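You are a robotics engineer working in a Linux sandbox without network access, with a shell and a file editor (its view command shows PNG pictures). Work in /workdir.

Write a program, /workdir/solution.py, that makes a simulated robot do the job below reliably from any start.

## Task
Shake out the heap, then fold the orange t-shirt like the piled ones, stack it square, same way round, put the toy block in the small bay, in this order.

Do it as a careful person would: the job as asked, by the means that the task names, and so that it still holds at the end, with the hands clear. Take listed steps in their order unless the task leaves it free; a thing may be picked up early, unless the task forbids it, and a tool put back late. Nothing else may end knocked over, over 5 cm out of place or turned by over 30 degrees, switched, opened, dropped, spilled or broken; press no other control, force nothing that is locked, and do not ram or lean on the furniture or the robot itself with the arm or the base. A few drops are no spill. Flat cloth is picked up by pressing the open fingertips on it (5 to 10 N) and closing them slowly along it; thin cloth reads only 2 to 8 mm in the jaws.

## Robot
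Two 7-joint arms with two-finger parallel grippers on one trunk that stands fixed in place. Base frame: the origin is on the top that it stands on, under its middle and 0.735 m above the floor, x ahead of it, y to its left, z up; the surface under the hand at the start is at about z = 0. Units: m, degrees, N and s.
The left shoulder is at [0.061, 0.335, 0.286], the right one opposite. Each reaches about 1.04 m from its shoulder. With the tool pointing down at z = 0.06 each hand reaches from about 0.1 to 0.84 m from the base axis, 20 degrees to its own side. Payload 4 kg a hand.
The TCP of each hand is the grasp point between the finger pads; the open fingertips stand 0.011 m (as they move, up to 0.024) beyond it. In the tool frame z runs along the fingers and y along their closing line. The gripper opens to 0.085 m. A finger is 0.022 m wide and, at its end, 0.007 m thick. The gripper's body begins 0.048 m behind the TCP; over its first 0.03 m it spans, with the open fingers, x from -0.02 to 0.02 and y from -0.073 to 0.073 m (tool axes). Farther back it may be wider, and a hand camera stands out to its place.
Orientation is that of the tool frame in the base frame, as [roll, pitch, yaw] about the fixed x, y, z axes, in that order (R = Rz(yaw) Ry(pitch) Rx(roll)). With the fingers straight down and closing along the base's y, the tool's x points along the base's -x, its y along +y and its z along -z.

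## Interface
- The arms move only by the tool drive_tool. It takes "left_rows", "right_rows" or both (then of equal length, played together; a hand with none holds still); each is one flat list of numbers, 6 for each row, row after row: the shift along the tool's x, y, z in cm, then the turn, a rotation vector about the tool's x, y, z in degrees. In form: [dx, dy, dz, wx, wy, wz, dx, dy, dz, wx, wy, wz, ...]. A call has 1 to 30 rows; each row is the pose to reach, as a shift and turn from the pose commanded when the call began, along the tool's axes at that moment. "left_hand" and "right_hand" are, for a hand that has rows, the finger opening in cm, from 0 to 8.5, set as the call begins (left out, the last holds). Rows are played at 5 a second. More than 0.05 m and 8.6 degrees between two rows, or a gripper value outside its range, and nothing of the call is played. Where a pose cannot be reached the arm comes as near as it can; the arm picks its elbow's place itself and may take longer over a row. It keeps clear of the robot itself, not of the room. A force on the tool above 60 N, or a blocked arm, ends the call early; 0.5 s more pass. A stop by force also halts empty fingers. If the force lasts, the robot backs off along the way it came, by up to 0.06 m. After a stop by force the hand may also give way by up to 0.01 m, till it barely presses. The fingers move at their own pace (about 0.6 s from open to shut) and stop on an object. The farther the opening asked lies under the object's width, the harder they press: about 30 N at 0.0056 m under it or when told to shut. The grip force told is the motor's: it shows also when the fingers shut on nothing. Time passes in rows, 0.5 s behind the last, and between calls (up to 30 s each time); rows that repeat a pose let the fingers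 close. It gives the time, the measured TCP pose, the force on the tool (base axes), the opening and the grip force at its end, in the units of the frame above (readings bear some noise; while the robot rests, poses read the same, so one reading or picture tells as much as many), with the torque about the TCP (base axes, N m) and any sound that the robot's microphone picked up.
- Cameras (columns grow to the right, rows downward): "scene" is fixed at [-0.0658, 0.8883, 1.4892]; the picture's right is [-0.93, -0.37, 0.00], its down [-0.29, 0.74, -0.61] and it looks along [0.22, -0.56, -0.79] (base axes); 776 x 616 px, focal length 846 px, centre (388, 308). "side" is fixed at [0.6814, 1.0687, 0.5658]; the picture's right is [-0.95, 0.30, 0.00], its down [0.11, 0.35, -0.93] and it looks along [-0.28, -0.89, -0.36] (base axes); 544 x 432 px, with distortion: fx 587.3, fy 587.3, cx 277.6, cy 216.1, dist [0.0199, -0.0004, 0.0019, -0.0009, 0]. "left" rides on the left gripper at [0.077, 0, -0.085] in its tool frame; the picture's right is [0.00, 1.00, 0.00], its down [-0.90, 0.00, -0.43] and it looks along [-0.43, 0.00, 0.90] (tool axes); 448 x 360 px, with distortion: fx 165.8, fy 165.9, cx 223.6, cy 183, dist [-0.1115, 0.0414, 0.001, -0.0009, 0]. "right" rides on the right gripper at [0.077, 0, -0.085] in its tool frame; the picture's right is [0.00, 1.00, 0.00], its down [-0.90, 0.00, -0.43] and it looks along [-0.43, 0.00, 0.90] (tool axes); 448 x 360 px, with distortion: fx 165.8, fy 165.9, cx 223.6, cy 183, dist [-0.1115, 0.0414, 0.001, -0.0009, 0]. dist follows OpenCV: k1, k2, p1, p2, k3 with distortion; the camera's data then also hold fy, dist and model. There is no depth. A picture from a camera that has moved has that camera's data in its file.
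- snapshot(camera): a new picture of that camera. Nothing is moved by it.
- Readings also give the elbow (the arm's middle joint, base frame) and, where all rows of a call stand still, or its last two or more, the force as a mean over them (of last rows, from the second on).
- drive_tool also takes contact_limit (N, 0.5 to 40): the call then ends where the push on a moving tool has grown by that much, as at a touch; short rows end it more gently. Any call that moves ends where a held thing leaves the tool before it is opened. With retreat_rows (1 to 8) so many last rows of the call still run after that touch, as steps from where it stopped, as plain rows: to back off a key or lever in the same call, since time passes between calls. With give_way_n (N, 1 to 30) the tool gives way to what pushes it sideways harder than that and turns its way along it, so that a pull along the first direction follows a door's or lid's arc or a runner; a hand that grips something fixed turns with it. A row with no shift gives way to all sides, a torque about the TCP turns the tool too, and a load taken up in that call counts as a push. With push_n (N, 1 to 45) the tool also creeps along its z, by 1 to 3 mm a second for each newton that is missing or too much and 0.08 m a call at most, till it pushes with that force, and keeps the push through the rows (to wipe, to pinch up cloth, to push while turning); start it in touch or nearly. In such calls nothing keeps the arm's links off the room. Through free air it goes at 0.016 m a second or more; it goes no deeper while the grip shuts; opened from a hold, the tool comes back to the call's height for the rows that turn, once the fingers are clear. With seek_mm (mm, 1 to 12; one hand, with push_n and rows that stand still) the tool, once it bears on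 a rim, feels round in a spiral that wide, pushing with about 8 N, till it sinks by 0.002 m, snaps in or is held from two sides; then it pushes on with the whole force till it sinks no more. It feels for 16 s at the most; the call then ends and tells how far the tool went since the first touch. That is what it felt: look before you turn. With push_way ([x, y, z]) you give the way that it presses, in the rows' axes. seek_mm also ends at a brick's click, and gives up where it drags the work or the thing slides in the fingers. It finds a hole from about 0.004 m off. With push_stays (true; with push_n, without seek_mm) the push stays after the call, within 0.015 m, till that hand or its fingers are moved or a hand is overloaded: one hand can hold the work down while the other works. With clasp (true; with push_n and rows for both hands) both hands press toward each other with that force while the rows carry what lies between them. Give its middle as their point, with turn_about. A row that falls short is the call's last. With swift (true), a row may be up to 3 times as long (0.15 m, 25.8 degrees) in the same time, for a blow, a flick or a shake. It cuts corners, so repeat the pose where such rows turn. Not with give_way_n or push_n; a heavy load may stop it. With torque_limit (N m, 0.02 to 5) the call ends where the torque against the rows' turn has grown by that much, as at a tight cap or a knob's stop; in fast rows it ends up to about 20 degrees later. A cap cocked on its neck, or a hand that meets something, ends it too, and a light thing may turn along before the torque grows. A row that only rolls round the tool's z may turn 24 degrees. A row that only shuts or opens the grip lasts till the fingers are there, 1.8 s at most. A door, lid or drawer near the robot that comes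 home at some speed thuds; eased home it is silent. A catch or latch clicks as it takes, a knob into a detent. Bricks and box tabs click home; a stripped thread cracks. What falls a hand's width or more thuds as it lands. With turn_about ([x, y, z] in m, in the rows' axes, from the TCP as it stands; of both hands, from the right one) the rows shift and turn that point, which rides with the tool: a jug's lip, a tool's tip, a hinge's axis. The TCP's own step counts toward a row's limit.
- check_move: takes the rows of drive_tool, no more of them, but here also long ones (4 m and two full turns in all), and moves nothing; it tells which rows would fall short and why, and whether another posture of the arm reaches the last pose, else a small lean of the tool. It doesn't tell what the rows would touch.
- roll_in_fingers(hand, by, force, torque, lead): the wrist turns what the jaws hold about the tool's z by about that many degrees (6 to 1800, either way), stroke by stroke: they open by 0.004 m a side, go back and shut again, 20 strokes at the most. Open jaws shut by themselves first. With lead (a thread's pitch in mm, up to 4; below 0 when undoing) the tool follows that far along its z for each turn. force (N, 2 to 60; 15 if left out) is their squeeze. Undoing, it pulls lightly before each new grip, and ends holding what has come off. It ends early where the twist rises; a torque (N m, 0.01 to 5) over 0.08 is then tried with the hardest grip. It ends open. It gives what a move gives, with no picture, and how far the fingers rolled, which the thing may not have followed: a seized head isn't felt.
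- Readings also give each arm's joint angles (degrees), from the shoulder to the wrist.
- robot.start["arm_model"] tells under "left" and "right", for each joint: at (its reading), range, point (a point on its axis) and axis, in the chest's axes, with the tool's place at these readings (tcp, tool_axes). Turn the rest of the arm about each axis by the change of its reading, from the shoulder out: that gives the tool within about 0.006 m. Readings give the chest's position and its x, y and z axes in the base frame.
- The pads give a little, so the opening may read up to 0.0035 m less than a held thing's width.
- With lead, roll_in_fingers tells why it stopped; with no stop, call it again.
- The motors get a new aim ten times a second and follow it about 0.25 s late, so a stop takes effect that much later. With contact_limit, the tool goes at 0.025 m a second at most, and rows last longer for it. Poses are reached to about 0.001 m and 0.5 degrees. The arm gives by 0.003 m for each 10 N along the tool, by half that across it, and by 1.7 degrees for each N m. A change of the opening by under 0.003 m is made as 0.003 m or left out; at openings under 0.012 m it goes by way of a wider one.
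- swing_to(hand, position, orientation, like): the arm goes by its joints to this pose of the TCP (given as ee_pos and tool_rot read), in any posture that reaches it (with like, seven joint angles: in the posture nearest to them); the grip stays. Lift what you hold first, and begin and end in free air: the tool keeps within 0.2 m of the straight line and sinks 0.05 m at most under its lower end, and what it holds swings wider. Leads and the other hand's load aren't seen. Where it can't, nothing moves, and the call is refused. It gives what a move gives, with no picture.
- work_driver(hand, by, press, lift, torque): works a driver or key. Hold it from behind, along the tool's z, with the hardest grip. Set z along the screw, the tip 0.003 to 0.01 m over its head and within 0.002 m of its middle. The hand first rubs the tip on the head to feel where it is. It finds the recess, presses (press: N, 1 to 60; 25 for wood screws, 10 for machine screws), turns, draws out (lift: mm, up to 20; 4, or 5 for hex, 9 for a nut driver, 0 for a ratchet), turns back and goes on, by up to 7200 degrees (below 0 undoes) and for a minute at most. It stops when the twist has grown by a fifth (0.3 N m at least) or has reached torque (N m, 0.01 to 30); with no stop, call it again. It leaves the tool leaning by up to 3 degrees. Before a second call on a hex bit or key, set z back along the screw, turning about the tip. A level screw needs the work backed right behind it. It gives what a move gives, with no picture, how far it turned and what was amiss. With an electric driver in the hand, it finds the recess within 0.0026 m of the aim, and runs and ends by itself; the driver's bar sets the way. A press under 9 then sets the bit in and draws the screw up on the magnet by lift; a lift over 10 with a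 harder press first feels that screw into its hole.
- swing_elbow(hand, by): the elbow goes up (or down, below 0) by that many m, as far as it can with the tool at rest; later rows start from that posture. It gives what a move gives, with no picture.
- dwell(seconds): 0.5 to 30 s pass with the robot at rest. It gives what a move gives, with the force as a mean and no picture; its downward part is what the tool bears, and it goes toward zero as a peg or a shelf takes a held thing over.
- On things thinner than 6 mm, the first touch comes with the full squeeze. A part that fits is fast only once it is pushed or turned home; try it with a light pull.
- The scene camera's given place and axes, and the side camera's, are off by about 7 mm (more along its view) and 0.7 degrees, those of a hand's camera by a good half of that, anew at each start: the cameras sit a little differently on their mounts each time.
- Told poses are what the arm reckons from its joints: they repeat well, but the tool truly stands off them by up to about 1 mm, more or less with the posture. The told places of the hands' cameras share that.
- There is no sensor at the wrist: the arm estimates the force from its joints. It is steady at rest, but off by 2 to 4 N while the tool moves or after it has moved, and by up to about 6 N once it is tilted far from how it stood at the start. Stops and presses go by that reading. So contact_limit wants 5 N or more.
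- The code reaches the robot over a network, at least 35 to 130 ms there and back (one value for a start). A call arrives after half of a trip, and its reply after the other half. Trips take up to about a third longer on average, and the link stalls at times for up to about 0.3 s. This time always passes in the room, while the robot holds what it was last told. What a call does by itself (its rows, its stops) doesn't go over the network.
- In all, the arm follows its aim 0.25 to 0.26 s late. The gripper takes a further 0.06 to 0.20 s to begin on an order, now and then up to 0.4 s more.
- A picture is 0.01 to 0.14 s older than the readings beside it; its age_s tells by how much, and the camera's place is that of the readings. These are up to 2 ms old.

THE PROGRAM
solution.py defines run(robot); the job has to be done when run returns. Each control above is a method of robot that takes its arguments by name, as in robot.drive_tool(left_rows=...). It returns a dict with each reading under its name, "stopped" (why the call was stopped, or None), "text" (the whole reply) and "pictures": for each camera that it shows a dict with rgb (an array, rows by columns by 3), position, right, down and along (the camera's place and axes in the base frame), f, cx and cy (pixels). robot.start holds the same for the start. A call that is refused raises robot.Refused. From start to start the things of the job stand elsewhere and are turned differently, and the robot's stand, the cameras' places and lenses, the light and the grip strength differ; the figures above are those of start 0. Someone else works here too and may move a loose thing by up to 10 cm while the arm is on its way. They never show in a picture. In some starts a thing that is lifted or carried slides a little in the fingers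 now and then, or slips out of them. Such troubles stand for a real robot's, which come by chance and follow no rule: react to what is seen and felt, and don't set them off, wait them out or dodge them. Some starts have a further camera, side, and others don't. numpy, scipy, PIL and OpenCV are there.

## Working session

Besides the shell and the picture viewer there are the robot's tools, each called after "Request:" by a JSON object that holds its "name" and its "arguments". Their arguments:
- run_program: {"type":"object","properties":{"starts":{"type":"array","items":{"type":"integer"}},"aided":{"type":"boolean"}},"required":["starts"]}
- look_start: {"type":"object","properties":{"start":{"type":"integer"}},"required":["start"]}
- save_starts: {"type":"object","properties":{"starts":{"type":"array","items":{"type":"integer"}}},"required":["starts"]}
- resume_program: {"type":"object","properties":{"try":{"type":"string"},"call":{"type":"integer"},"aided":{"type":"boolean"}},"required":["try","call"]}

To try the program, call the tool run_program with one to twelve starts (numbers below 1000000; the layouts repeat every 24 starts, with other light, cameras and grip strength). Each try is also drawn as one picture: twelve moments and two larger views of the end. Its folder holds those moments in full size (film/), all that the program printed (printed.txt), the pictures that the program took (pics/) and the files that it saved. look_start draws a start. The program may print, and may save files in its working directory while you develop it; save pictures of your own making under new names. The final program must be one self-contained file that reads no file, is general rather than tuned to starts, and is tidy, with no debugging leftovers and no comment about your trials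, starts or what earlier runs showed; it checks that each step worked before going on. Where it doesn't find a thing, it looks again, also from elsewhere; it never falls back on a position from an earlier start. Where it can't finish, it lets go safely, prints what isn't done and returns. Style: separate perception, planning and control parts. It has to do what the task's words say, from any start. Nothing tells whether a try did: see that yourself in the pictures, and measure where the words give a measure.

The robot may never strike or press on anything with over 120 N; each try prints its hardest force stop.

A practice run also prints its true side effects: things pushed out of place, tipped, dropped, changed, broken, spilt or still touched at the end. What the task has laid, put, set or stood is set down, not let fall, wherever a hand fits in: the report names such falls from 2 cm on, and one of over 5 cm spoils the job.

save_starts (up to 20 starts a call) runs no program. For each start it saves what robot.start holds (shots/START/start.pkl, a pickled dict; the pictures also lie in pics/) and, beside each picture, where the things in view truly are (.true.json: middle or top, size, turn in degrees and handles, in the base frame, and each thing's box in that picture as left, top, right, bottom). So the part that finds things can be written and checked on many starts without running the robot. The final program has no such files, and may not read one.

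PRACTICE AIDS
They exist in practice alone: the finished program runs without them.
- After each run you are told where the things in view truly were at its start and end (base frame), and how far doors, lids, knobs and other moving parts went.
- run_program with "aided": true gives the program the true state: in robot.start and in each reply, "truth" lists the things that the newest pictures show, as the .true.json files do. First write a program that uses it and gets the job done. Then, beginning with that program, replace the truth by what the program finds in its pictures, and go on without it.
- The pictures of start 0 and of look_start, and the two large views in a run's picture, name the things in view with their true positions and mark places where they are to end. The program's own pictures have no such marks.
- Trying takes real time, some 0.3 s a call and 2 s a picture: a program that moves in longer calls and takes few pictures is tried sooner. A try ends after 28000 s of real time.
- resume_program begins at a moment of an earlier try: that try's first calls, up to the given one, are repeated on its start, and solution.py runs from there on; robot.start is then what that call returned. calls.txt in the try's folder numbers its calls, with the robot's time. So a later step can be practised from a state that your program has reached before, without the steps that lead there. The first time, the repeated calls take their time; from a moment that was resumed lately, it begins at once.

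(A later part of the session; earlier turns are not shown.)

```bash
cd /workdir && cat src/c_plan.py
```

```text
# ---------------------------------------------------------------- planning

# A pose is (x, y, z, heading, lean x, lean y): the lowest point of the shut fingertips, the side
# that the hand's camera is on, and how far the fingers point off the vertical in x and y.
SHOULDER = {"left": np.array([0.061, 0.335, 0.286]), "right": np.array([0.061, -0.335, 0.286])}
UPPER_ARM, FOREARM, WRIST_TO_TIP, TCP_TO_TIP = 0.4208, 0.3143, 0.3335, 0.024
HAND_BALLS = np.array([(0, 0, -0.01, 0.022), (0, 0, -0.048, 0.028), (0, 0.043, -0.085, 0.022), (0, -0.043, -0.085, 0.022),
                       (0, 0, -0.105, 0.05), (0, 0, -0.165, 0.045), (0, 0, -0.225, 0.045), (0, 0, -0.28, 0.047),
                       (0.085, 0, -0.122, 0.028), (0.06, 0, -0.185, 0.04), (0, 0, -WRIST_TO_TIP, 0.058)])
RADII = np.r_[HAND_BALLS[:, 3], 0.045, 0.045, 0.045, 0.06, 0.047, 0.047, 0.047, 0.047]
BERTH = (RADII + 0.015 * (np.arange(len(RADII)) >= len(HAND_BALLS) - 1)).astype(np.float32)
SWAY = 0.035 * np.r_[np.zeros(len(HAND_BALLS)), 0.25, 0.5, 0.75, 1, 0.8, 0.6, 0.4, 0.2]
STAND_BALLS = np.array([(0, 0, 0.03, 0.06), (0, 0.04, 0.08, 0.05), (0, -0.04, 0.08, 0.05)]
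                       + [(0, 0, z, 0.035) for z in np.arange(0.15, 0.8, 0.07)]
                       + [(0.061, y, z, 0.065) for y in (0.335, -0.335) for z in (0.03, 0.11, 0.2, 0.29)])
SHELF_DEPTH, SHELF_UNDERSIDE, POLE_RADIUS, SHOULDER_BERTH = 0.185, 0.42, 0.06, 0.14
BLOCK_GRIP, BLOCK_HOVER, BAY_FLOOR, BAY_INSET = 0.016, 0.13, 0.005, 0.041
LOOKOUTS = ((0.4, 0.05), (0.33, 0.3), (0.36, -0.18), (0.25, 0.12))
LEANS = np.array(list(itertools.product(range(-60, 61, 10), repeat=2)), float)
LEANS = LEANS[np.linalg.norm(LEANS, axis=1) <= 66]

Way = namedtuple("Way", "place z heading lean firm", defaults=((0, 0), (0, 0)))
Way.__doc__ = "A pose to pass, the lean it would like, and how firm that wish is across and along the closing line."
Beat = namedtuple("Beat", "ways grip pace hands", defaults=(None, 0.045, HANDS))
Beat.__doc__ = "Ways by hand, the finger opening set as it begins, the length of a row, and the hands at work."
Hold = namedtuple("Hold", "ahead left turn lean hanging")
Hold.__doc__ = "How a hand takes a sleeve out of the heap: off its tip, turned and leaning; and its turn once it hangs."
SWIFT, FEEL, PRESS = 0.14, 0.008, -0.002
LEVEL, RIGID, MOST_STRAIN = (0, 40), (200, 200), 80

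SLEEVE_HOLDS = {"left": Hold(-0.012, -0.002, 0, -15, 125), "right": Hold(0.007, -0.022, -114, 20, -90)}
SEAM_HEIGHT, SEAM_INSET = {"left": 0.005, "right": 0.006}, {"left": 0.009, "right": 0.013}
HANG_WIDTH, SHOULDER_LINE, DRAWN = 0.45, 0.384, 0.045
FOLD_WIDTH, HALF_DONE_WIDTH, SIDE_SLACK, HEM_TRAVEL = 0.175, 0.238, 0.016, 0.355
# How far the left (+1) and right (-1) creases lie from the shirt's middle, at the hem and at the shoulders.
CREASES = {1: (0.080, 0.084), -1: (0.085, 0.088)}
# Where the held end of the folded shirt is let go, from the middle of the pile's top.
STACK_AHEAD, STACK_LEFT, STACK_UP, STACK_LEAN = -0.081, 0.004, 0.01, 15
# Paths (onward, up) on which opened fingers leave the cloth.
LONG_STROKE = ((0, 0), (0.002, 0), (0.026, 0.004), (0.036, 0.05))
SIDE_STROKE = ((0, 0), (0.002, 0), (0.015, 0.014), (0.02, 0.05))
STACK_STROKE = ((0, 0), (0.002, 0), (0.02, 0.012), (0.03, 0.05))
# The table that the shirt and the hands need, (ahead, left) of the middle of the hem.
SHIRT_RIM = ((0.02, 0), (0.02, 0.08), (0.02, 0.16), (-0.07, 0.18), (-0.14, 0.16), (-0.21, 0.2), (-0.3, 0.25),
             (-0.355, 0.255), (-0.42, 0.16), (-0.465, 0.115), (-0.475, 0.06), (-0.46, 0))
HANDS_RIM = ((-0.22, 0.27), (-0.26, 0.28), (-0.3, 0.3), (-0.265, -0.26))


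def tool_axes(poses):
    flat = poses.reshape(-1, 6)
    yaw = np.radians(flat[:, 3])
    upright = np.zeros((len(flat), 3, 3))
    upright[:, 0, 0], upright[:, 1, 0] = np.cos(yaw), np.sin(yaw)
    upright[:, 0, 1], upright[:, 1, 1], upright[:, 2, 2] = np.sin(yaw), -np.cos(yaw), -1
    lean = Rotation.from_rotvec(np.c_[flat[:, 5], -flat[:, 4], np.zeros(len(flat))], degrees=True)
    return (lean.as_matrix() @ upright).reshape(poses.shape[:-1] + (3, 3))


def fingertip(poses, axes):
    lift = 0.011 * abs(axes[..., 2, 0]) + 0.004 * abs(axes[..., 2, 1])
    return poses[..., :3] + lift[..., None] * (0, 0, 1)


def normalised(vectors):
    return vectors / np.maximum(np.linalg.norm(vectors, axis=-1, keepdims=True), 1e-9)


def elbow_up_joints(hand, tcp, axes, heading):
    """The arm's seven joint angles for a pose of its tool, with the elbow as high as it goes."""
    reach = tcp - (WRIST_TO_TIP - TCP_TO_TIP) * axes[:, 2] - SHOULDER[hand]
    span = min(np.linalg.norm(reach), UPPER_ARM + FOREARM - 1e-3)
    slope, inner, elbow = np.degrees(np.arccos([
        normalised(reach)[2], (UPPER_ARM ** 2 + span ** 2 - FOREARM ** 2) / (2 * UPPER_ARM * span),
        (span ** 2 - UPPER_ARM ** 2 - FOREARM ** 2) / (2 * UPPER_ARM * FOREARM)]))
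    forearm = Rotation.from_euler("ZY", [heading_of(reach), slope - inner + elbow], degrees=True)
    roll, pitch, spin = (forearm.inv() * Rotation.from_matrix(axes)).as_euler("ZYZ", degrees=True)
    if abs(roll) > 90:
        roll, pitch, spin = wrap(roll + 180), -pitch, spin + 180
    side, wound = SIDE[hand], heading_of(reach) - heading
    spin = wound + wrap(spin + 180 - wound)
    return np.array([-side * heading_of(reach), slope - inner, 0, elbow, side * roll, pitch, side * spin])


def gaps(balls, radii, others, other_radii):
    """The least distance between two sets of balls."""
    squares = ((balls ** 2).sum(-1)[..., :, None] + (others ** 2).sum(-1)[..., None, :]
               - 2 * balls @ np.swapaxes(others, -1, -2))
    return (np.sqrt(np.maximum(squares, 0)) - (radii[:, None] + other_radii)).min((-1, -2))


def penalty(shortfall):
    return (np.maximum(shortfall, 0) / 0.005) ** 2


class Room:
    """What the arms keep clear of: the back wall with its shelf, the side wall, the stand and loose things."""

    def __init__(self, wall, reached):
        self.wall, self.things = wall, {}
        self.side_wall = wall.local(SHOULDER["right"])[1] - 0.09
        self.widen(reached, 0.1)

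    def widen(self, points, spare):
        """The side wall is at least this far beyond things that stand in the room."""
        self.side_wall = min(self.side_wall, self.wall.local(points)[..., 1].min() - spare)

    def note(self, name, box, height):
        """Fill a thing of this height with balls."""
        counts = [max(1, round(size / 0.06)) for size in (box.length, box.width)]
        self.things[name] = [(*box.at((i + 0.5) / counts[0] * box.length - box.length / 2,
                                      (k + 0.5) / counts[1] * box.width - box.width / 2), height - 0.028, 0.035)
                             for i in range(counts[0]) for k in range(counts[1])]

    def forget(self, *names):
        self.things = {name: balls for name, balls in self.things.items() if name not in names}

    def posture(self, hand, poses):
        """The balls that fill the arm in these poses, elbow up, and how hard each pose is to take."""
        axes = tool_axes(poses)
        grip = fingertip(poses, axes)[..., None, :] + HAND_BALLS[:, :3] @ np.swapaxes(axes, -1, -2)
        shoulder, wrist = SHOULDER[hand], grip[..., -1, :]
        span = np.linalg.norm(wrist - shoulder, axis=-1)
        toward = normalised(wrist - shoulder)
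        held = np.clip(span, 0.243, UPPER_ARM + FOREARM - 1e-3)[..., None]
        along = (UPPER_ARM ** 2 - FOREARM ** 2 + held ** 2) / (2 * held)
        across = normalised(np.cross((0, 0, 1), toward))
        elbow = shoulder + along * toward + np.sqrt(UPPER_ARM ** 2 - along ** 2) * np.cross(toward, across)
        links = [wrist + (elbow - wrist) * t for t in (0.25, 0.5, 0.75, 1)]
        links += [elbow + (shoulder - elbow) * t for t in (0.2, 0.4, 0.6, 0.8)]
        balls = np.concatenate([grip, np.stack(links, -2)], -2).astype(np.float32)

        forearm = normalised(wrist - elbow)
        bend = np.degrees(np.arccos(np.clip((forearm * axes[..., 2]).sum(-1), -1, 1)))
        hinge = np.cross(forearm, axes[..., 2])
        forward = (hinge * across).sum(-1)
        hinge = hinge * np.sign(forward)[..., None] + 0.1 * across
        roll = np.degrees(np.arctan2(abs((hinge * axes[..., 0]).sum(-1)), -(hinge * axes[..., 1]).sum(-1)))
        bearing = np.degrees(np.arctan2(toward[..., 1], toward[..., 0]))
        wound = abs(poses[..., 3] - bearing)
        overhead = ((elbow - shoulder) * np.cross(across, (0, 0, 1))).sum(-1)
        strain = (penalty(span - 0.712) + penalty(0.275 - span) + penalty((bend - 108) / 500)
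                  + penalty((roll - 160) / 2000) + penalty((wound - 170) / 2000)
                  + penalty((0.05 - overhead) / 15) + penalty((15 - bend) / 1000) + penalty((0.05 - forward) / 12))

        ahead, left = np.moveaxis(self.wall.local(balls), -1, 0)
        sway = abs(across[..., :2] @ self.wall.axes[0]) * np.maximum(1, (wound - 155) / 12)
        ahead, height = ahead + sway[..., None] * SWAY, balls[..., 2]
        shelf = np.hypot(np.maximum(-SHELF_DEPTH - ahead, 0), np.maximum(SHELF_UNDERSIDE - height, 0))
        strain += 2 * penalty((0.015 + RADII - shelf).max(-1)) + penalty((ahead + RADII + 0.035).max(-1))
        strain += 2 * penalty((self.side_wall + RADII - left).max(-1))
        strain += penalty((0.015 + RADII - height)[..., 2:].max(-1))
        strain += penalty((POLE_RADIUS + RADII - np.linalg.norm(balls[..., :2], axis=-1))[..., len(HAND_BALLS):].max(-1))
        fixed = np.vstack([STAND_BALLS, *self.things.values()]).astype(np.float32)
        count = len(HAND_BALLS)
        return balls, strain + penalty(0.012 - gaps(balls[..., :count, :], RADII[:count], fixed[:, :3], fixed[:, 3]))


def cheapest_chain(costs, leans):
    """One lean for each way, so that their costs and the changes between them add up to the least."""
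    total, back = costs[0], []
    for before, after, cost in zip(leans, leans[1:], costs[1:]):
        change = (before ** 2).sum(1)[:, None] + (after ** 2).sum(1) - 2 * before @ after.T
        steps = total[:, None] + change / 22 ** 2 + np.maximum(change - 28 ** 2, 0) / 10
        back.append(steps.argmin(0))
        total = steps.min(0) + cost
    chain = [total.argmin()]
    for choice in reversed(back):
        chain.append(choice[chain[-1]])
    return np.array(chain[::-1]), total.min()


def choose_leans(room, ways, start=None):
    """Poses for both hands' lists of ways, with their cost and the worst strain on the way."""
    poses, balls, strain, wish = {}, {}, {}, {}
    for hand in HANDS:
        wanted = np.array([(*way.place, way.z, way.heading, *way.lean) for way in ways[hand]])
        poses[hand] = np.repeat(wanted[:, None], len(LEANS), 1)
        poses[hand][..., 4:] += LEANS @ np.array([Frame((0, 0), way.heading).axes for way in ways[hand]])
        balls[hand], strain[hand] = room.posture(hand, poses[hand])
        wish[hand] = (LEANS ** 2).sum(1) / 35 ** 2 + np.array([way.firm for way in ways[hand]]) @ (LEANS.T / 10) ** 2
        if start:
            wish[hand][0] += ((poses[hand][0, :, 4:] - start[hand][4:]) ** 2).sum(1) / 22 ** 2
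    every, results = np.arange(len(ways["left"])), []
    for first, second in (HANDS, HANDS[::-1]):
        chain = {first: cheapest_chain(strain[first] + wish[first], poses[first][..., 4:])[0]}
        own = {}
        for hand, other in ((second, first), (first, second), (second, first)):
            near = penalty(0.02 - gaps(balls[hand], BERTH, balls[other][every, chain[other]][:, None], BERTH))
            chain[hand], total = cheapest_chain(strain[hand] + wish[hand] + near, poses[hand][..., 4:])
            meeting = near[every, chain[hand]]
            own[hand] = total - meeting.sum()
        worst = (meeting + sum(strain[hand][every, chain[hand]] for hand in HANDS)).max()
        results.append((sum(own.values()) + meeting.sum(), worst,
                        {hand: poses[hand][every, chain[hand]] for hand in HANDS}))
        if meeting.sum() == 0:
            break
    return min(results, key=lambda result: result[0])


def round_shoulder(hand, place, z):
    """A place on the way, moved out from the arm's own shoulder if the hand is raised."""
    offset = place - SHOULDER[hand][:2]
    return place + normalised(offset) * max(SHOULDER_BERTH - np.linalg.norm(offset), 0) * (z > 0.18)


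def subdivided(beats, start):
    """The beats, cut so short that the arms are clear between them if they are clear at each."""
    last = {hand: Way(pose[:2], pose[2], pose[3], pose[4:]) for hand, pose in start.items()}
    for beat in beats:
        ways, hands = {**last, **beat.ways}, tuple(beat.ways)
        ends = {hand: [np.r_[way.place, way.z, way.heading, way.lean] for way in (last[hand], ways[hand])]
                for hand in HANDS}
        length = max(max(np.linalg.norm((b - a)[:3]) / 0.09, abs(b - a)[3] / 40) for a, b in ends.values())
        count = 1 if beat.pace == SWIFT else max(1, math.ceil(length))
        for k in range(1, count):
            between = {hand: a + (b - a) * k / count for hand, (a, b) in ends.items()}
            yield Beat({hand: Way(round_shoulder(hand, p[:2], p[2]), p[2], p[3], p[4:], min(last[hand].firm, ways[hand].firm))
                        for hand, p in between.items()}, beat.grip if k == 1 else None, beat.pace, hands)
        yield Beat(ways, beat.grip if count == 1 else None, beat.pace, hands)
        last = ways


def plan_motions(room, choices, start, equals):
    """Of several lists of beats, those that are clear, the best first, with a pose in the place of each way.

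    The choices come in groups of so many equals, and each group is a makeshift for the one before it.
    """
    results = []
    for rank, beats in enumerate(choices):
        beats = list(subdivided(beats, start))
        cost, worst, poses = choose_leans(room, {hand: [beat.ways[hand] for beat in beats] for hand in HANDS}, start)
        motion = [beat._replace(ways={hand: poses[hand][k] for hand in HANDS}) for k, beat in enumerate(beats)]
        results.append((cost + 2 * (rank % equals) + 25 * (rank // equals) ** 2, worst, motion))
    results.sort(key=lambda result: result[0])
    return [motion for _, worst, motion in results if worst < min(results[0][1] + 15, MOST_STRAIN)]


def both(make, grip=None, pace=0.045):
    """A beat whose ways differ only by the side, +1 for the left hand and -1 for the right."""
    return Beat({hand: make(SIDE[hand]) for hand in HANDS}, grip, pace)


def at_height(ways, z):
    return Beat({hand: way._replace(z=z) for hand, way in ways.items()})


def pinch(ways, opening, hover=0.07):
    """Come down on the cloth with open fingers and shut them."""
    def above(rise):
        return {hand: way._replace(z=way.z + rise, firm=LEVEL if rise < 0.02 else (0, 0)) for hand, way in ways.items()}
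    return [Beat(above(hover), opening), Beat(above(0.025)), Beat(above(0.007)), Beat(above(0)), Beat(above(0), 0)]


def overview(middle, heading):
    """Both cameras over a place, each on its own side."""
< truncated lines 257-290 >
        cuff = Frame(sleeves.tips[hand], heading)
        inset = min((0, 0.015, 0.03, 0.045), key=lambda inset: tray.contains(cuff.at(0.008, -SIDE[hand] * inset), 0.025))
        grips[hand] = cuff.at(0.008, -SIDE[hand] * (0.014 + inset))
        half -= inset / 2

    def beats(turns):
        ways = {hand: Way(grips[hand], PRESS, heading + turns[hand]) for hand in HANDS}
        return pinch(ways, 0.05) + [at_height(ways, 0.05)] + hang_and_lay(laid, turns, half)
    return [beats(turns) for turns in either_way_round(90, -90)]


def hang_and_lay(laid, turns, taut=HANG_WIDTH / 2):
    """Lift the shirt taut between the hands, shake it, swing its hem out and draw it back onto the table."""
    frame = Frame(laid.at(-0.125, 0.03), laid.heading + 4)

    def held(ahead, z, lean, half=taut, grip=None, pace=0.045):
        return Beat({hand: Way(frame.at(ahead, SIDE[hand] * half), z, frame.heading + turns[hand], lean * frame.axes[0])
                     for hand in HANDS}, grip, pace)
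    shake = [(-0.03, 0.43), (-0.1, 0.35), (-0.03, 0.43), (-0.08, 0.36), (0.0, 0.35),
             (0.06, 0.335), (0.11, 0.32), (0.14, 0.305), (0.14, 0.305)]
    return ([held(0.0, 0.18, 15, half=0.17), held(-0.07, 0.38, 15)]
            + [held(ahead, z, 20, pace=SWIFT) for ahead, z in shake]
            + [held(-0.12, 0.036, 5), held(-0.16, 0.011, 0), held(-0.16, 0.012, 0, grip=0.04), held(-0.16, 0.013, 0),
               held(-0.16, 0.010, 0, half=taut + 0.04), held(-0.16, 0.07, 0, half=taut + 0.04)])


def arc(start, end, z_start, z_end, rise, count=6):
    """Places and heights on a half ellipse."""
    turns = np.linspace(0, math.pi, count + 1)[1:]
    return [(start + (end - start) * (1 - math.cos(turn)) / 2,
             z_start + (z_end - z_start) * turn / math.pi + rise * math.sin(turn)) for turn in turns]


def turn_over(grips, ends, headings, land, rise, stroke, depths=None, end_lean=15, opening=0.035, end_headings=None):
    """Pinch an edge at the grips, swing it over to the ends, and stroke it flat while letting go."""
    onward = normalised(sum(ends[hand] - grips[hand] for hand in grips))
    depths = depths or dict.fromkeys(grips, PRESS)
    beats = pinch({hand: Way(grips[hand], depths[hand], headings[hand]) for hand in grips}, opening)
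    paths = {hand: arc(grips[hand], ends[hand], depths[hand] + 0.006, land, rise[hand]) for hand in grips}
    turns = {hand: np.linspace(headings[hand], (end_headings or headings)[hand], 6) for hand in grips}
    for k, lean in enumerate(np.linspace(5, -end_lean, 6)):
        beats.append(Beat({hand: Way(*paths[hand][k], turns[hand][k], lean * onward) for hand in grips}))
    for k, (length, lift) in enumerate(stroke):
        beats.append(Beat({hand: Way(ends[hand] + length * onward, land + lift, turns[hand][-1], -end_lean * onward,
                                     (0, 0.5 if lift < 0.02 else 0)) for hand in grips}, 0.02 if k == 0 else None, 0.03))
    return beats


def crosswise(heading, ease):
    """Headings with which the fingers close along a heading, with the hand that turns farthest eased by so much."""
    eased = "left" if heading > 0 else "right"
    return {hand: heading + SIDE[hand] * (90 - ease * (hand == eased)) for hand in HANDS}


def open_collar(shirt, seams):
    """Turn back the shoulders, which lie folded over onto the shirt's back, and draw the shirt smooth."""
    grips = {hand: seams[hand] - SEAM_INSET[hand] * shirt.axes[0] for hand in HANDS}
    ends = {hand: shirt.at(SEAM_INSET[hand] - SHOULDER_LINE - DRAWN, SHOULDER_GRIP * SIDE[hand]) for hand in HANDS}
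    rise = {hand: 0.3 * np.linalg.norm(ends[hand] - grips[hand]) for hand in HANDS}
    return [turn_over(grips, ends, headings, 0.005, rise, LONG_STROKE, SEAM_HEIGHT, end_lean=10, opening=0.028)
            for headings in either_way_round(shirt.heading + 90, shirt.heading - 90)]


def close_collar(sleeves):
    """Fold the shoulders over onto the back, so that they hang on that side when the cuffs are lifted."""
    places = {hand: (sleeves.end(-1, SHOULDER_GRIP * SIDE[hand]), SHOULDER_GRIP * SIDE[hand]) for hand in HANDS}
    grips = {hand: sleeves.frame.at(ahead + 0.009, left) for hand, (ahead, left) in places.items()}
    ends = {hand: sleeves.frame.at(0.08, left) for hand, (_, left) in places.items()}
    return [turn_over(grips, ends, headings, 0.01, dict.fromkeys(HANDS, 0.06), LONG_STROKE)
            for headings in either_way_round(sleeves.frame.heading + 90, sleeves.frame.heading - 90)]


def in_turns(beats, first, second, aside):
    """The same turning over, but the second hand waits with its cloth lifted till the first is done and aside."""
    together, rest = beats[:7], beats[7:]
    return (together + [beat._replace(ways={first: beat.ways[first]}) for beat in rest] + [Beat({first: aside})]
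            + [beat._replace(ways={second: beat.ways[second]}) for beat in rest])


def fold_side(shirt, sign, waist, hem, cuff):
    """Fold one side with its sleeve over the back. Either hand may take the hem; where the arms would meet
    they take turns, and a cuff that lies too near something is taken farther in."""
    middle = waist - sign * BODY_WIDTH / 2
    start, end = (shirt.at(ahead, middle + sign * kept) for ahead, kept in zip((0, -0.33), CREASES[sign]))
    crease = Frame(start, heading_of(start - end))

    def beats(inset, taking_turns, hands, turn):
        def by_hand(pair):
            return dict(zip(hands, pair))
        corners = crease.local([shirt.at(*hem), shirt.at(cuff[0], cuff[1] - sign * inset)])
        grips = [crease.at(ahead, left - sign * 0.004) for ahead, left in corners]
        ends = [crease.at(ahead, sign * min(SIDE_SLACK - sign * left, sign * left)) for ahead, left in corners]
        plan = turn_over(by_hand(grips), by_hand(ends), by_hand((shirt.heading, shirt.heading + turn)),
                         0.009, by_hand(0.62 * abs(corners[:, 1])), SIDE_STROKE, end_lean=20)
        aside = Way(shirt.at(-0.25, 0.35 * SIDE[hands[0]]), 0.2, shirt.heading)
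        return in_turns(plan, *hands, aside) if taking_turns else plan
    return [beats(*manner, hands, turn) for manner in ((0, False), (0, True), (0.045, False))
            for hands in (HANDS, HANDS[::-1]) for turn in (0, -25, 25)]


def tuck_in(room, shirt, sign, corner):
    """Fold back, with either hand, a single corner that still sticks out."""
    ahead, overhang = corner[0], sign * corner[1] - FOLD_WIDTH / 2
    grip, end = (shirt.at(ahead, sign * (FOLD_WIDTH / 2 + reach)) for reach in (overhang - 0.004, 0.01 - overhang))
    return [beats for hand in HANDS for beats in with_other_aside(room, hand, [turn_over(
        {hand: grip}, {hand: end}, {hand: shirt.heading}, 0.012, {hand: 0.62 * overhang}, SIDE_STROKE)])]


def fold_in_half(strip, hem):
    """Bring the hem of the strip over onto its shoulders."""
    crease = np.mean([ahead for ahead, _ in hem.values()]) - 0.011 - HEM_TRAVEL / 2
    grips = {hand: strip.at(ahead - 0.011, left) for hand, (ahead, left) in hem.items()}
    ends = {hand: strip.at(2 * crease - ahead + 0.011, left) for hand, (ahead, left) in hem.items()}
    return [turn_over(grips, ends, crosswise(strip.heading, first), 0.016, dict.fromkeys(HANDS, 0.14), LONG_STROKE,
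                      end_lean=10, opening=0.04, end_headings=crosswise(strip.heading, last))
            for first, last in ((0, 0), (0, 20), (20, 20), (20, 40))]


def stack(packet, corners, pile, base):
    """Take the folded shirt by the corners of its fold, carry it hanging and draw it out on the pile.

    Taken by its front end it is turned over on the way; taken by its back end it stays as it is.
    """
    fold = np.mean([ahead for ahead, _ in corners.values()])
    hang, land, onward = packet.length - 0.005, PILE_TOP + STACK_UP, -np.sign(fold)
    start = {hand: (packet.at(ahead + 0.008 * onward, left), onward * packet.axes[0], 0)
             for hand, (ahead, left) in corners.items()}
    goal = {hand: (pile.at(onward * (ahead - fold) + STACK_AHEAD, left + STACK_LEFT), pile.axes[0],
                   wrap(pile.heading - packet.heading)) for hand, (ahead, left) in corners.items()}

    def beats(headings):
        def held(places, ahead, z, lean, grip=None, pace=0.04, firm=(0, 0)):
            return Beat({hand: Way(place + ahead * along, z, headings[hand] + turn, lean * along, firm)
                         for hand, (place, along, turn) in places.items()}, grip, pace)
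        plan = pinch(held(start, 0, base + 0.003, 12).ways, 0.04)
        plan += [held(start, 0.01, base + 0.04, 8), held(start, 0.25 * hang, base + 0.55 * hang, 5),
                 held(start, 0.5 * hang, base + hang, 0), held(start, 0.5 * hang, PILE_TOP + hang + 0.04, 0),
                 held(goal, hang + 0.02, PILE_TOP + hang + 0.04, -10), held(goal, hang + 0.03, PILE_TOP + hang - 0.01, -10)]
        plan += [held(goal, ahead * hang, land + up * hang, STACK_LEAN * (1 - up), pace=0.03, firm=(0, 0.5 * (up < 0.2)))
                 for ahead, up in ((0.9, 0.8), (0.6, 0.62), (0.35, 0.38), (0.14, 0.16), (0.04, 0.04))]
        return plan + [held(goal, 0.012 - length, land + lift, STACK_LEAN, 0.025 if k == 0 else None, 0.03,
                            (0, 1 if lift < 0.02 else 0)) for k, (length, lift) in enumerate(STACK_STROKE)]
    return [beats(crosswise(packet.heading, ease)) for ease in (0, 20, 40)]


def bearing(hand, place):
    return heading_of(place - SHOULDER[hand][:2])


def short_of(place, heading, lean, distance):
    """The place and height that lie this far back along a leaning hand."""
    return place - distance * math.sin(math.radians(lean)) * unit(heading), distance * math.cos(math.radians(lean))


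def block_hold(room, hand, places):
    """The cost, lean and headings of the easiest hold on the block that suits its start and its goal."""
    holds = []
    for lean in (0, -12, 12, -24, 24, -36, 36):
        cost, headings = (lean / 20) ** 2, []
        for place, approach in zip(places, (BLOCK_HOVER, 0)):
            turns = wrap(place.heading - bearing(hand, place.origin) + np.arange(0, 360, 90))
            poses = np.array([[(*point, BLOCK_GRIP + z, heading, *lean * unit(heading)) for point, z in (
                (place.origin, 0), (place.origin, 0.06), short_of(place.origin, heading, lean, approach))]
                for heading in turns + bearing(hand, place.origin)])
            costs = room.posture(hand, poses)[1].sum(1) + (turns / 120) ** 2
            cost += costs.min()
            headings.append(poses[costs.argmin(), 0, 3])
        holds.append((cost, lean, headings))
    return min(holds)


def move_block(hand, block, route, floor, lean, headings):
    """Stand over the block, pick it up, carry it low along a route and set it down on a floor at its end."""
    def held(place, z, heading, grip=None, pace=0.04, firm=RIGID):
        return Beat({hand: Way(place, BLOCK_GRIP + z, heading, lean * unit(heading), firm)}, grip, pace)
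    first, last = headings
    return ([held(*short_of(block.origin, first, lean, BLOCK_HOVER), first, 0.075),
             held(*short_of(block.origin, first, lean, 0.05), first),
             held(block.origin, 0, first, pace=FEEL), held(block.origin, 0, first, 0), held(block.origin, 0.025, first),
             held(block.origin, 0.04, first, firm=(0, 0))]
            + [held(place, 0.04, last, firm=(0, 0)) for place in route]
            + [held(route[-1], 0.035, last), held(route[-1], floor - 0.002, last, pace=FEEL),
               held(route[-1], floor, last, 0.054), held(route[-1], floor + 0.001, last), held(route[-1], 0.07, last)])


def with_other_aside(room, hand, choices):
    """The same motions of one hand, after the other has gone to one of the places where it can wait."""
    other = HANDS[hand == "left"]
    across = max(room.wall.local(SHOULDER[other])[1] + 0.2 * SIDE[other], room.side_wall + 0.08)
    return [[Beat({other: Way(room.wall.at(ahead, across), 0.26, room.wall.heading)})] + beats
            for ahead in (-0.42, -0.3) for beats in choices]


def key_cost(room, choices):
    """The cost of the easiest of these motions, judged by a few of its beats."""
    costs = []
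    for beats in choices:
        keys = [beat for k, beat in enumerate(beats[:0:-1]) if beat.grip is not None or k % 2 == 0][::-1]
        costs.append(choose_leans(room, {hand: [beat.ways[hand] for beat in keys] for hand in HANDS})[0])
    return min(costs)


def choose_work_place(room, clearance):
    """Where to lay the shirt: on bare table, and where the two arms get through every fold with ease."""
    rim = np.array([(ahead, s * left) for s in (1, -1) for ahead, left in SHIRT_RIM] + list(HANDS_RIM))
    inside = np.array([(ahead, left) for ahead in np.arange(-0.42, 0, 0.04) for left in np.arange(-0.24, 0.25, 0.04)
                       if abs(left) < np.interp(-ahead, *(np.array(SHIRT_RIM[2:-1]) * (-1, 1)).T)])

    def crowding(laid):
        outer, inner = (clearance[TABLE_GRID.index(laid.origin + points @ laid.axes)] for points in (rim, inside))
        return (np.maximum(0.04 - outer, 0) ** 2).sum() / 0.006 ** 2 + 100 * ((outer == 0).sum() + (inner < 0.008).sum())

    def effort(laid):
        shirt = Frame(laid.at(-DRAWN), laid.heading)
        strip, packet = (Box(shirt.at(middle), shirt.heading, length, FOLD_WIDTH) for middle, length in ((-0.2, 0.4), (-0.3, 0.2)))
        seams = {hand: laid.at(-0.195, 0.02 + SHOULDER_GRIP * SIDE[hand]) for hand in HANDS}
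        hanging = either_way_round(*(SLEEVE_HOLDS[hand].hanging for hand in HANDS))[:2]
        steps = [[hang_and_lay(laid, turns) for turns in hanging],
                 open_collar(laid, seams),
                 fold_in_half(strip, {hand: (0.2, 0.064 * SIDE[hand]) for hand in HANDS}),
                 [beats[:8] for beats in stack(packet, {hand: (0.1, 0.06 * SIDE[hand]) for hand in HANDS}, packet, 0)]]
        steps += [fold_side(shirt, sign, sign * BODY_WIDTH / 2, (-0.022, sign * BODY_WIDTH / 2), (-0.315, sign * 0.245))[:6:3]
                  for sign in (1, -1)]
        return crowding(laid) + sum(key_cost(room, choices) for choices in steps)

    def shirt_at(place):
        return Frame(Frame(place[:2], place[2]).at(0.21), place[2])
    places = np.array(list(itertools.product(np.arange(0.28, 0.57, 0.02), np.arange(-0.2, 0.45, 0.02), range(-30, 61, 6))))
    crowded = np.array([crowding(shirt_at(place)) for place in places])
    tried = []
    for k in np.argsort(crowded + np.abs(places - (0.44, 0, 20)) @ (10, 3, 0.02)):
        if len(tried) == 45:
            break
        if all(np.linalg.norm((places[k] - place) / (0.05, 0.06, 14)) > 1 for _, place in tried):
            tried.append((effort(shirt_at(places[k])), places[k]))
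    cost, place = min(tried, key=lambda item: item[0])
    for step in np.vstack([np.diag((0.02, 0.025, 6)), -np.diag((0.02, 0.025, 6))] * 2):
        cost, place = min((cost, place), (effort(shirt_at(place + step)), place + step), key=lambda item: item[0])
    return shirt_at(place)
```

```bash
cd /workdir && cat src/d_ctl.py src/e_job.py
```

```text
# ----------------------------------------------------------------- control

def distance(places, axes, place, axis):
    """How far poses lie from one pose, with ten degrees counting as 12 mm."""
    turns = Rotation.from_matrix(axis.T @ axes).magnitude()
    return np.hypot(np.linalg.norm(places - place, axis=1), 0.07 * turns)


class Arms:
    """Plays planned motions on the robot and keeps its latest readings."""

    ROWS_A_CALL, SPARE_CALLS = 10, 8
    FIRM_HOLD, THICKEST_CLOTH, DRIFT = 0.00175, 0.014, 0.05

    def __init__(self, robot):
        self.robot, self.reading = robot, robot.start
        self.pose, self.aim, self.holding = {}, {}, ()
        for hand in HANDS:
            heading = bearing(hand, self.measured(hand)[0][:2]) - SIDE[hand] * self.joints(hand)[6]
            self.pose[hand] = np.array([0, 0, 0, heading, 0, 0])
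        self.adopt_measured()
        self.offsets = {hand: mount_offset(View(robot.start["pictures"][hand], self.opening(hand)), *self.measured(hand))
                        for hand in HANDS}

    def measured(self, hand):
        return (np.array(self.reading[hand + "_ee_pos"], float),
                Rotation.from_euler("xyz", self.reading[hand + "_tool_rot"], degrees=True).as_matrix())

    def joints(self, hand):
        return self.reading[hand + "_joint angles"]

    def opening(self, hand):
        return self.reading[hand + "_grip_width"]

    def view(self, camera, reply=None):
        picture = (reply or self.robot.snapshot(camera=camera))["pictures"][camera]
        return View(picture, self.opening(camera), self.offsets[camera]) if camera in HANDS else View(picture)

    def adopt_measured(self, hands=HANDS):
        """Go on from where the hands really are."""
        for hand in hands:
            tcp, axes = self.aim[hand] = self.measured(hand)
            lean = normalised(axes[:2, 2]) * math.degrees(math.acos(min(1, -axes[2, 2])))
            pose = np.r_[tcp + TCP_TO_TIP * axes[:, 2], self.pose[hand][3], lean]
            turn = tool_axes(pose).T @ axes
            pose[3] -= heading_of(turn[:2, 0])
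            pose[2] -= fingertip(pose, axes)[2] - pose[2]
            self.pose[hand] = pose

    def raise_elbows(self, untangle=False):
        """The plans count on the elbows being up; on their own they drift sideways, and a wrist may flip over."""
        for hand in HANDS:
            tcp, axes = self.aim[hand]
            usual = np.clip(elbow_up_joints(hand, tcp, axes, self.pose[hand][3]), -172, 172)
            drift = Frame(SHOULDER[hand], -SIDE[hand] * usual[0]).local(self.reading[hand + "_elbow"])[1]
            tangled = abs(usual - self.joints(hand)).max() > 70
            if (untangle and tangled) or (abs(drift) > self.DRIFT and not tangled and self.pose[hand][2] > 0.035):
                with contextlib.suppress(self.robot.Refused):
                    self.reading = self.robot.swing_to(hand=hand, position=tcp.tolist(), like=usual.tolist(),
                                                       orientation=Rotation.from_matrix(axes).as_euler("xyz", degrees=True).tolist())
            elif abs(drift) > 2 * self.DRIFT and self.pose[hand][2] > 0.035:
                with contextlib.suppress(self.robot.Refused):
                    self.reading = self.robot.swing_elbow(hand=hand, by=0.2)
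                    self.aim[hand] = self.measured(hand)

    def encode(self, rows):
        """Pairs of poses as the robot's rows, and as each tool's places and axes."""
        arguments, aims = {}, {}
        for hand in HANDS:
            poses = np.array([row[hand] for row in rows])
            axes = tool_axes(poses)
            tcp = fingertip(poses, axes) - TCP_TO_TIP * axes[:, :, 2]
            origin, frame = self.aim[hand]
            turns = Rotation.from_matrix(frame.T @ axes).as_rotvec(degrees=True)
            arguments[hand + "_rows"] = np.c_[100 * (tcp - origin) @ frame, turns].round(4).ravel().tolist()
            aims[hand] = tcp, axes
        return arguments, aims

    def can_follow(self, motion):
        """Whether the robot, by its own reckoning, gets through a motion from where it stands."""
        keys = np.unique(np.linspace(0, len(motion) - 1, 30).round().astype(int))
        with contextlib.suppress(self.robot.Refused):
            return "short by" not in self.robot.check_move(**self.encode([motion[k].ways for k in keys])[0])["text"]
        return False

    def drive(self, rows, **options):
        """Pass these pairs of poses in one call. Returns how many lie behind: an arm may balk on the way."""
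        arguments, aims = self.encode(rows)
        self.reading = self.robot.drive_tool(**arguments, **options)
        misses = np.max([distance(*aims[hand], *self.measured(hand)) for hand in HANDS], axis=0)
        stopped, astray = self.reading["stopped"], misses[-1] > 0.016
        balked = not stopped and (astray or "short by" in self.reading["text"])
        last = misses.argmin() if balked else len(rows) - 1
        for hand in HANDS:
            self.pose[hand], self.aim[hand] = rows[last][hand], (aims[hand][0][last], aims[hand][1][last])
        if stopped or balked:
            self.adopt_measured()
        if (stopped and (astray or "contact_limit" not in options)) or misses[last] > 0.045:
            raise Setback(stopped or "a hand fell short of its path")
        return last + 1

    def rows(self, motion):
        """The beats, cut into rows that are short enough for the robot."""
        rows, last = [], self.pose
        for beat in motion:
            turn = 24 if beat.pace == SWIFT else 8
            changes = {hand: beat.ways[hand] - last[hand] for hand in HANDS}
            count = max(max(np.linalg.norm(change[:3]) / beat.pace, np.linalg.norm(change[3:]) * 1.15 / turn)
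                        for change in changes.values())
            count = max(1, math.ceil(count - 1e-6))
            rows += [beat._replace(ways={hand: last[hand] + changes[hand] * (k + 1) / count for hand in HANDS})
                     for k in range(count)]
            last = beat.ways
        return rows

    def follow(self, motion, flying, elbows_up, **options):
        """Go through beats of one manner in several calls, watching the elbows and what the hands hold."""
        most = 14 if "swift" in options else self.ROWS_A_CALL
        for _ in range(len(self.rows(motion)) // most + self.SPARE_CALLS):
            if elbows_up and not flying:
                self.raise_elbows()
            rows = self.rows(motion)
            count = math.ceil(len(rows) / math.ceil(len(rows) / most))
            motion = rows[self.drive([row.ways for row in rows[:count]], **options):]
            flying = "swift" in options
            if self.empty(self.holding):
                raise Setback("what was held has slipped out of the fingers")
            if self.reading["stopped"] or not motion:
                return
        raise Setback("an arm cannot follow its path")

    def set_grip(self, hands, opening, sink=0.0):
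        row = {hand: self.pose[hand] - (0, 0, sink * (hand in hands), 0, 0, 0) for hand in HANDS}
        self.drive([row], **{hand + "_hand": 100 * opening for hand in hands})

    def empty(self, hands):
        return [hand for hand in hands if self.opening(hand) < 0.0005]

    def loose(self, hands):
        return [hand for hand in hands if self.opening(hand) < self.FIRM_HOLD or self.reading[hand + "_gripper_force"] < 1.5]

    def shut(self, hands, opening):
        """Shut the fingers; those that get too little for a firm hold try again a little lower."""
        self.set_grip(hands, 0)
        for _ in range(3):
            missed = self.loose(hands)
            if missed and opening < 0.06:
                self.set_grip(missed, opening, sink=-0.008)
                self.set_grip(missed, opening, sink=0.0095)
                self.set_grip(missed, 0)
        if self.loose(hands):
            raise Setback("the fingers got no firm hold")
        if opening < 0.06 and max(map(self.opening, hands)) > self.THICKEST_CLOTH:
            raise Setback("the fingers have caught something other than cloth")
        self.holding = hands

    def play(self, motion, elbows_up=True):
        """Go through the beats in runs of the same grip and manner, watching what the hands hold."""
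        def manner(beat):
            return {"swift": True} if beat.pace == SWIFT else {"contact_limit": 8} if beat.pace == FEEL else {}
        runs, opening, flying, floor = [], 0, False, {}
        for beat in motion:
            if runs and beat.grip is None and runs[-1][0].grip != 0 and manner(beat) == manner(runs[-1][0]):
                runs[-1].append(beat)
            else:
                runs.append([beat])
        for run in runs:
            options, hands = manner(run[0]), run[0].hands
            if run[0].grip == 0:
                self.shut(hands, opening)
                continue
            if run[0].grip:
                opening, self.holding = run[0].grip, [hand for hand in self.holding if hand not in hands]
                options.update({hand + "_hand": 100 * opening for hand in hands})
            for beat, (hand, height) in itertools.product(run, floor.items()):
                beat.ways[hand][2] = max(beat.ways[hand][2], height)
            self.follow(run, flying, elbows_up, **options)
            flying = "swift" in options
            floor = {hand: self.pose[hand][2] for hand in hands if self.reading["stopped"]}

    def let_go(self):
        """Set down whatever is still held, open the fingers and lift the hands clear."""
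        def shift(heights, **beat):
            poses = {hand: np.r_[pose[:2], heights.get(hand, pose[2]), pose[3:]] for hand, pose in self.pose.items()}
            with contextlib.suppress(Setback, self.robot.Refused):
                self.play([Beat(poses, **beat)])
        held, self.holding = [hand for hand in self.holding if not self.empty([hand])], ()
        if held:
            shift({hand: min(self.pose[hand][2], 0.1) for hand in held})
            shift({hand: min(self.pose[hand][2], BLOCK_GRIP) for hand in held}, pace=FEEL)
        shift({}, grip=max(0.03, *(min(self.opening(hand) + 0.015, 0.08) for hand in HANDS)))
        shift({hand: max(self.pose[hand][2], 0.12) for hand in HANDS})

# --------------------------------------------------------------------- job

class Job:
    """The steps in their order. Each has a check by eye and is repeated while the check fails."""

    def __init__(self, robot):
        self.arms, self.troubles = Arms(robot), (Setback, robot.Refused)
        self.cameras = list(robot.start["pictures"])
        self.first_views = [self.arms.view(camera, robot.start) for camera in self.cameras]
        self.room = self.views = self.laid = self.place = self.sleeves = self.shirt = self.folded = None
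        self.pile = self.tray = self.block = None
        self.on_pile = self.in_bay = False

    def steps(self):
        return [("finding the things", self.is_surveyed, self.survey, 3),
                ("shaking out the shirt", self.is_spread, self.spread, 12),
                ("folding its sides", self.is_narrow, self.fold_side, 5),
                ("folding it in half", self.is_halved, self.fold_in_half, 3),
                ("stacking it", self.is_stacked, self.stack, 3),
                ("putting the block in the small bay", self.is_tidy, self.put_block_away, 9)]

    def persist(self, check, act, tries):
        """Returns why the step is not done, or None."""
        reason = None
        for tries_left in range(tries, -1, -1):
            try:
                if check():
                    return None
                if tries_left:
                    reason = "it does not look right"
                    act()
            except self.troubles as trouble:
                reason, self.views = str(trouble), None
                self.arms.let_go()
        return reason

    def plan(self, choices, equals):
        motions = plan_motions(self.room, choices, self.arms.pose, equals)
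        if not motions:
            raise Setback("the arms have no clear way")
        self.views = None
        return motions

    def move(self, choices):
        self.arms.play(self.plan(choices, len(choices))[0])

    def fold(self, choices, equals=1):
        """Play the first choice that the arms get through in one flow, without stops to raise the elbows."""
        motions = self.plan(choices, equals)
        smooth = next(filter(self.arms.can_follow, motions), None)
        self.arms.play(smooth or motions[0], elbows_up=smooth is None)

    def look(self, frame):
        """Both hands' views from above a place; they stay good until something is moved."""
        if self.views is None:
            self.move(overview(frame.origin, frame.heading))
            self.arms.raise_elbows(untangle=True)
            self.views = {hand: self.arms.view(hand) for hand in HANDS}
        return self.views

    def look_closely(self, hand, frame, height, alone=False):
        choices = camera_over(hand, frame.origin, frame.heading, height)
        self.move(with_other_aside(self.room, hand, choices) if alone else choices)
        self.arms.raise_elbows(untangle=True)
        return self.arms.view(hand)

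    def search(self, name, find, views=()):
        """Find a thing in these views, or else in new ones from other places over the table."""
        thing = find(views)
        for place in LOOKOUTS:
            if thing is None:
                with contextlib.suppress(Setback):
                    self.move(overview(np.array(place), self.room.wall.heading))
                thing = find([self.arms.view(camera) for camera in self.cameras])
        return found(thing, name)

    def search_block(self, views=()):
        return self.search("block", lambda views: find_block(views, self.room.wall, self.tray), views)

    def over_shirt(self, views, heading):
        """The place from which to look down on the shirt, no nearer to the wall than the shelf allows."""
        ahead, left = self.room.wall.local(self.search("shirt", lambda views: spot(views, ORANGE, TABLE_GREY), views))
        return Frame(self.room.wall.at(min(ahead, -0.3), left), heading)

    def see_shirt(self, height):
        place = self.over_shirt(self.look(self.place).values(), self.place.heading)
        if np.linalg.norm(place.origin - self.place.origin) > 0.1:
            self.place, self.views = place, None
        return cloth_outline(self.look(self.place).values(), self.place.origin, height)

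    def see_pile(self, views=()):
        place = None if self.pile is None else self.pile.origin
        for _ in range(3):
            if place is None:
                place = self.search("pile", lambda views: spot(views, TEAL, TRAY_WOOD), views)
            self.room.widen(place, 0.16)
            view = self.look_closely("right", Frame(place, self.room.wall.heading), 0.3)
            pile, place, views = find_pile(view), None, [view]
            if pile:
                self.pile, self.tray = pile, find_tray(view, pile)
                self.room.widen(self.tray.corners(), 0.045)
                return view
        raise Setback("the pile is not in sight")

    def is_surveyed(self):
        return self.laid is not None

    def survey(self):
        self.arms.raise_elbows(untangle=True)
        views, right_hand = self.first_views, self.arms.pose["right"][:2]
        self.room = Room(find_back_wall(views) or Frame((0.75, 0), 0), right_hand)
        self.place = self.over_shirt(views, self.room.wall.heading)
        views = views + list(self.look(self.place).values())
        cloth = found(find_cloth(self.views.values(), TABLE_GRID, 0.005), "heap")
        self.room = Room(self.search("back wall", find_back_wall, views), right_hand)
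        self.block = self.search_block(views)
        views.append(self.see_pile(views))
        self.room.note("block", self.block, BLOCK_SIZE)
        self.room.note("tray", self.tray, TRAY_RIM)
        self.room.note("pile", self.pile, PILE_TOP)
        solids = [self.tray, self.block, Box((0, 0), 0, 0.14, 0.18)] + [Box(SHOULDER[hand], 0, 0.1, 0.1) for hand in HANDS]
        self.laid = choose_work_place(self.room, free_room([view for view in views if view.on_hand], cloth, solids))

    def is_spread(self):
        outline, self.shirt = self.see_shirt(0.004), None
        self.sleeves = Sleeves(outline, self.laid.heading)
        with contextlib.suppress(Setback):
            self.shirt = Spread(outline, self.laid.heading)
        if not (self.shirt and self.sleeves.apart and self.shirt.is_even(self.sleeves, 0.37)):
            return False
        self.place = Frame(self.shirt.frame.at(-0.21), self.shirt.frame.heading)
        return True

    def spread(self):
        """Do the next thing that the shirt needs to come to lie flat, by how it lies now."""
        if self.sleeves.apart and self.sleeves.shoulders_out:
            self.fold(close_collar(self.sleeves), 3)
            self.sleeves, self.shirt = Sleeves(self.see_shirt(0.004), self.laid.heading), None
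        seams = self.shirt and self.shirt.is_even(self.sleeves, 0.24) and find_seams(self.views, self.shirt.top)
        near, self.place = self.place.origin, Frame(self.laid.at(-0.19), self.laid.heading)
        if not self.sleeves.apart:
            self.move(shake_out(find_sleeves(self.views, near, self.room.wall.heading), self.laid))
        elif seams and plan_motions(self.room, open_collar(self.shirt.frame, seams), self.arms.pose, 3):
            self.fold(open_collar(self.shirt.frame, seams), 3)
        else:
            self.move(shake_again(self.sleeves, self.laid, self.tray))

    def loose_sides(self):
        """The sides on which a hem corner or a cuff still sticks out, each with those corners."""
        sides = [(sign, [corner for corner in (self.shirt.hem_corner(sign), self.shirt.cuff(sign))
                         if sign * corner[1] > FOLD_WIDTH / 2 + 0.032]) for sign in (1, -1)]
        return [(sign, corners) for sign, corners in sides if corners]

    def is_narrow(self):
        self.shirt = Shape(self.see_shirt(0.006), self.shirt.frame)
        return not self.loose_sides()

    def fold_side(self):
        sides = self.loose_sides()
        sign, corners = max(sides, key=lambda side: len(side[1]))
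        if len(corners) == 1:
            self.fold(tuck_in(self.room, self.shirt.frame, sign, *corners), 4)
            return
        waist = max(sign * self.shirt.side(sign, -0.1), BODY_WIDTH / 2 - 0.02)
        if len(sides) == 1:
            remaining = np.mean([self.shirt.side(1, ahead) - self.shirt.side(-1, ahead) for ahead in (-0.1, -0.17)])
            waist -= np.clip(remaining - HALF_DONE_WIDTH, -0.008, 0.012)
        self.fold(fold_side(self.shirt.frame, sign, sign * waist, *corners), 6)

    def see_folded(self, outline, heading):
        self.folded = Shape(outline, fitted_box(outline, heading))
        return self.folded.frame

    def end_corners(self, sign, inset):
        """Where to pinch the front (+1) or back (-1) end of the folded shirt, near its two sides."""
        ahead = sign * (self.folded.frame.length / 2 - 0.035)
        sides = {hand: self.folded.side(SIDE[hand], ahead) - SIDE[hand] * inset for hand in HANDS}
        return {hand: (self.folded.end(sign, left), left) for hand, left in sides.items()}

    def is_halved(self):
        return self.see_folded(self.see_shirt(0.012), self.place.heading).length < 0.26

    def fold_in_half(self):
        strip = self.folded.frame
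        self.place = Frame(strip.at(-0.02), strip.heading)
        self.fold(fold_in_half(strip, self.end_corners(1, 0.02)), 2)

    def is_stacked(self):
        if not self.on_pile:
            return False
        view = self.look_closely("right", self.pile, 0.3, alone=True)
        self.tray = find_tray(view, self.pile)
        packet = self.see_folded(cloth_outline([view], self.pile.origin, PILE_TOP + 0.012), self.pile.heading)
        return np.linalg.norm(packet.origin - self.pile.origin) < 0.022 and abs(wrap(packet.heading - self.pile.heading)) < 10

    def stack(self):
        if not (self.folded.frame.length < 0.26 if self.on_pile else self.is_halved()):
            raise Setback("the folded shirt has come undone")
        if not self.on_pile:
            self.see_pile()
        self.room.forget("pile")
        corners = self.end_corners(-1 if self.on_pile else 1, 0.024)
        self.fold(stack(self.folded.frame, corners, self.pile, PILE_TOP * self.on_pile))
        self.on_pile = True
        self.room.note("pile", self.pile, PILE_TOP + 0.025)

    def bay(self):
        return Frame(self.tray.at(self.tray.length / 2 - BAY_INSET), self.tray.heading)

    def is_tidy(self):
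        if self.in_bay:
            self.in_bay = block_is_in(self.look_closely("right", self.bay(), 0.2, alone=True), self.bay())
        return self.in_bay

    def block_stays(self, view, leeway):
        """Whether the block is where it was thought to be; either way it is then known anew."""
        before, self.block = self.block, self.search_block([view])
        return np.linalg.norm(self.block.origin - before.origin) < leeway

    def put_block_away(self):
        self.room.forget("block", "tray")
        bay = self.bay()
        cost, hand = min((block_hold(self.room, hand, [self.block, bay])[0], hand) for hand in HANDS)
        side = np.sign(bay.local(self.block.origin)[1])
        target, route, floor = bay, [bay.at(0, 0.19 * side), bay.origin], BAY_FLOOR
        if cost > 12 and np.linalg.norm(self.block.origin - self.place.origin) > 0.1:
            target, route, floor = self.place, [self.place.origin], 0.0
            hand = min(HANDS, key=lambda hand: block_hold(self.room, hand, [self.block, target])[0])
        above = Frame(self.block.origin, bearing(hand, self.block.origin))
        if not self.block_stays(self.look_closely(hand, above, 0.14, alone=True), 0.04):
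            return
        for _ in range(2):
            beats = move_block(hand, self.block, route, floor, *block_hold(self.room, hand, [self.block, target])[1:])
            self.move(with_other_aside(self.room, hand, [beats[:1]]))
            if self.block_stays(self.arms.view(hand), 0.012):
                self.in_bay = target is bay
                self.move(with_other_aside(self.room, hand, [beats]))
                self.block = target
                return


def found(thing, name):
    if thing is None:
        raise Setback(f"the {name} is not in sight")
    return thing


def run(robot):
    job = Job(robot)
    steps = job.steps()
    for number, (name, check, act, tries) in enumerate(steps):
        reason = job.persist(check, act, tries)
        if reason:
            print(f"Stopped at {name}: {reason}. Not done:", "; ".join(step[0] for step in steps[number:]))
            return
    print("The shirt is folded and stacked, and the block is in the small bay.")
```

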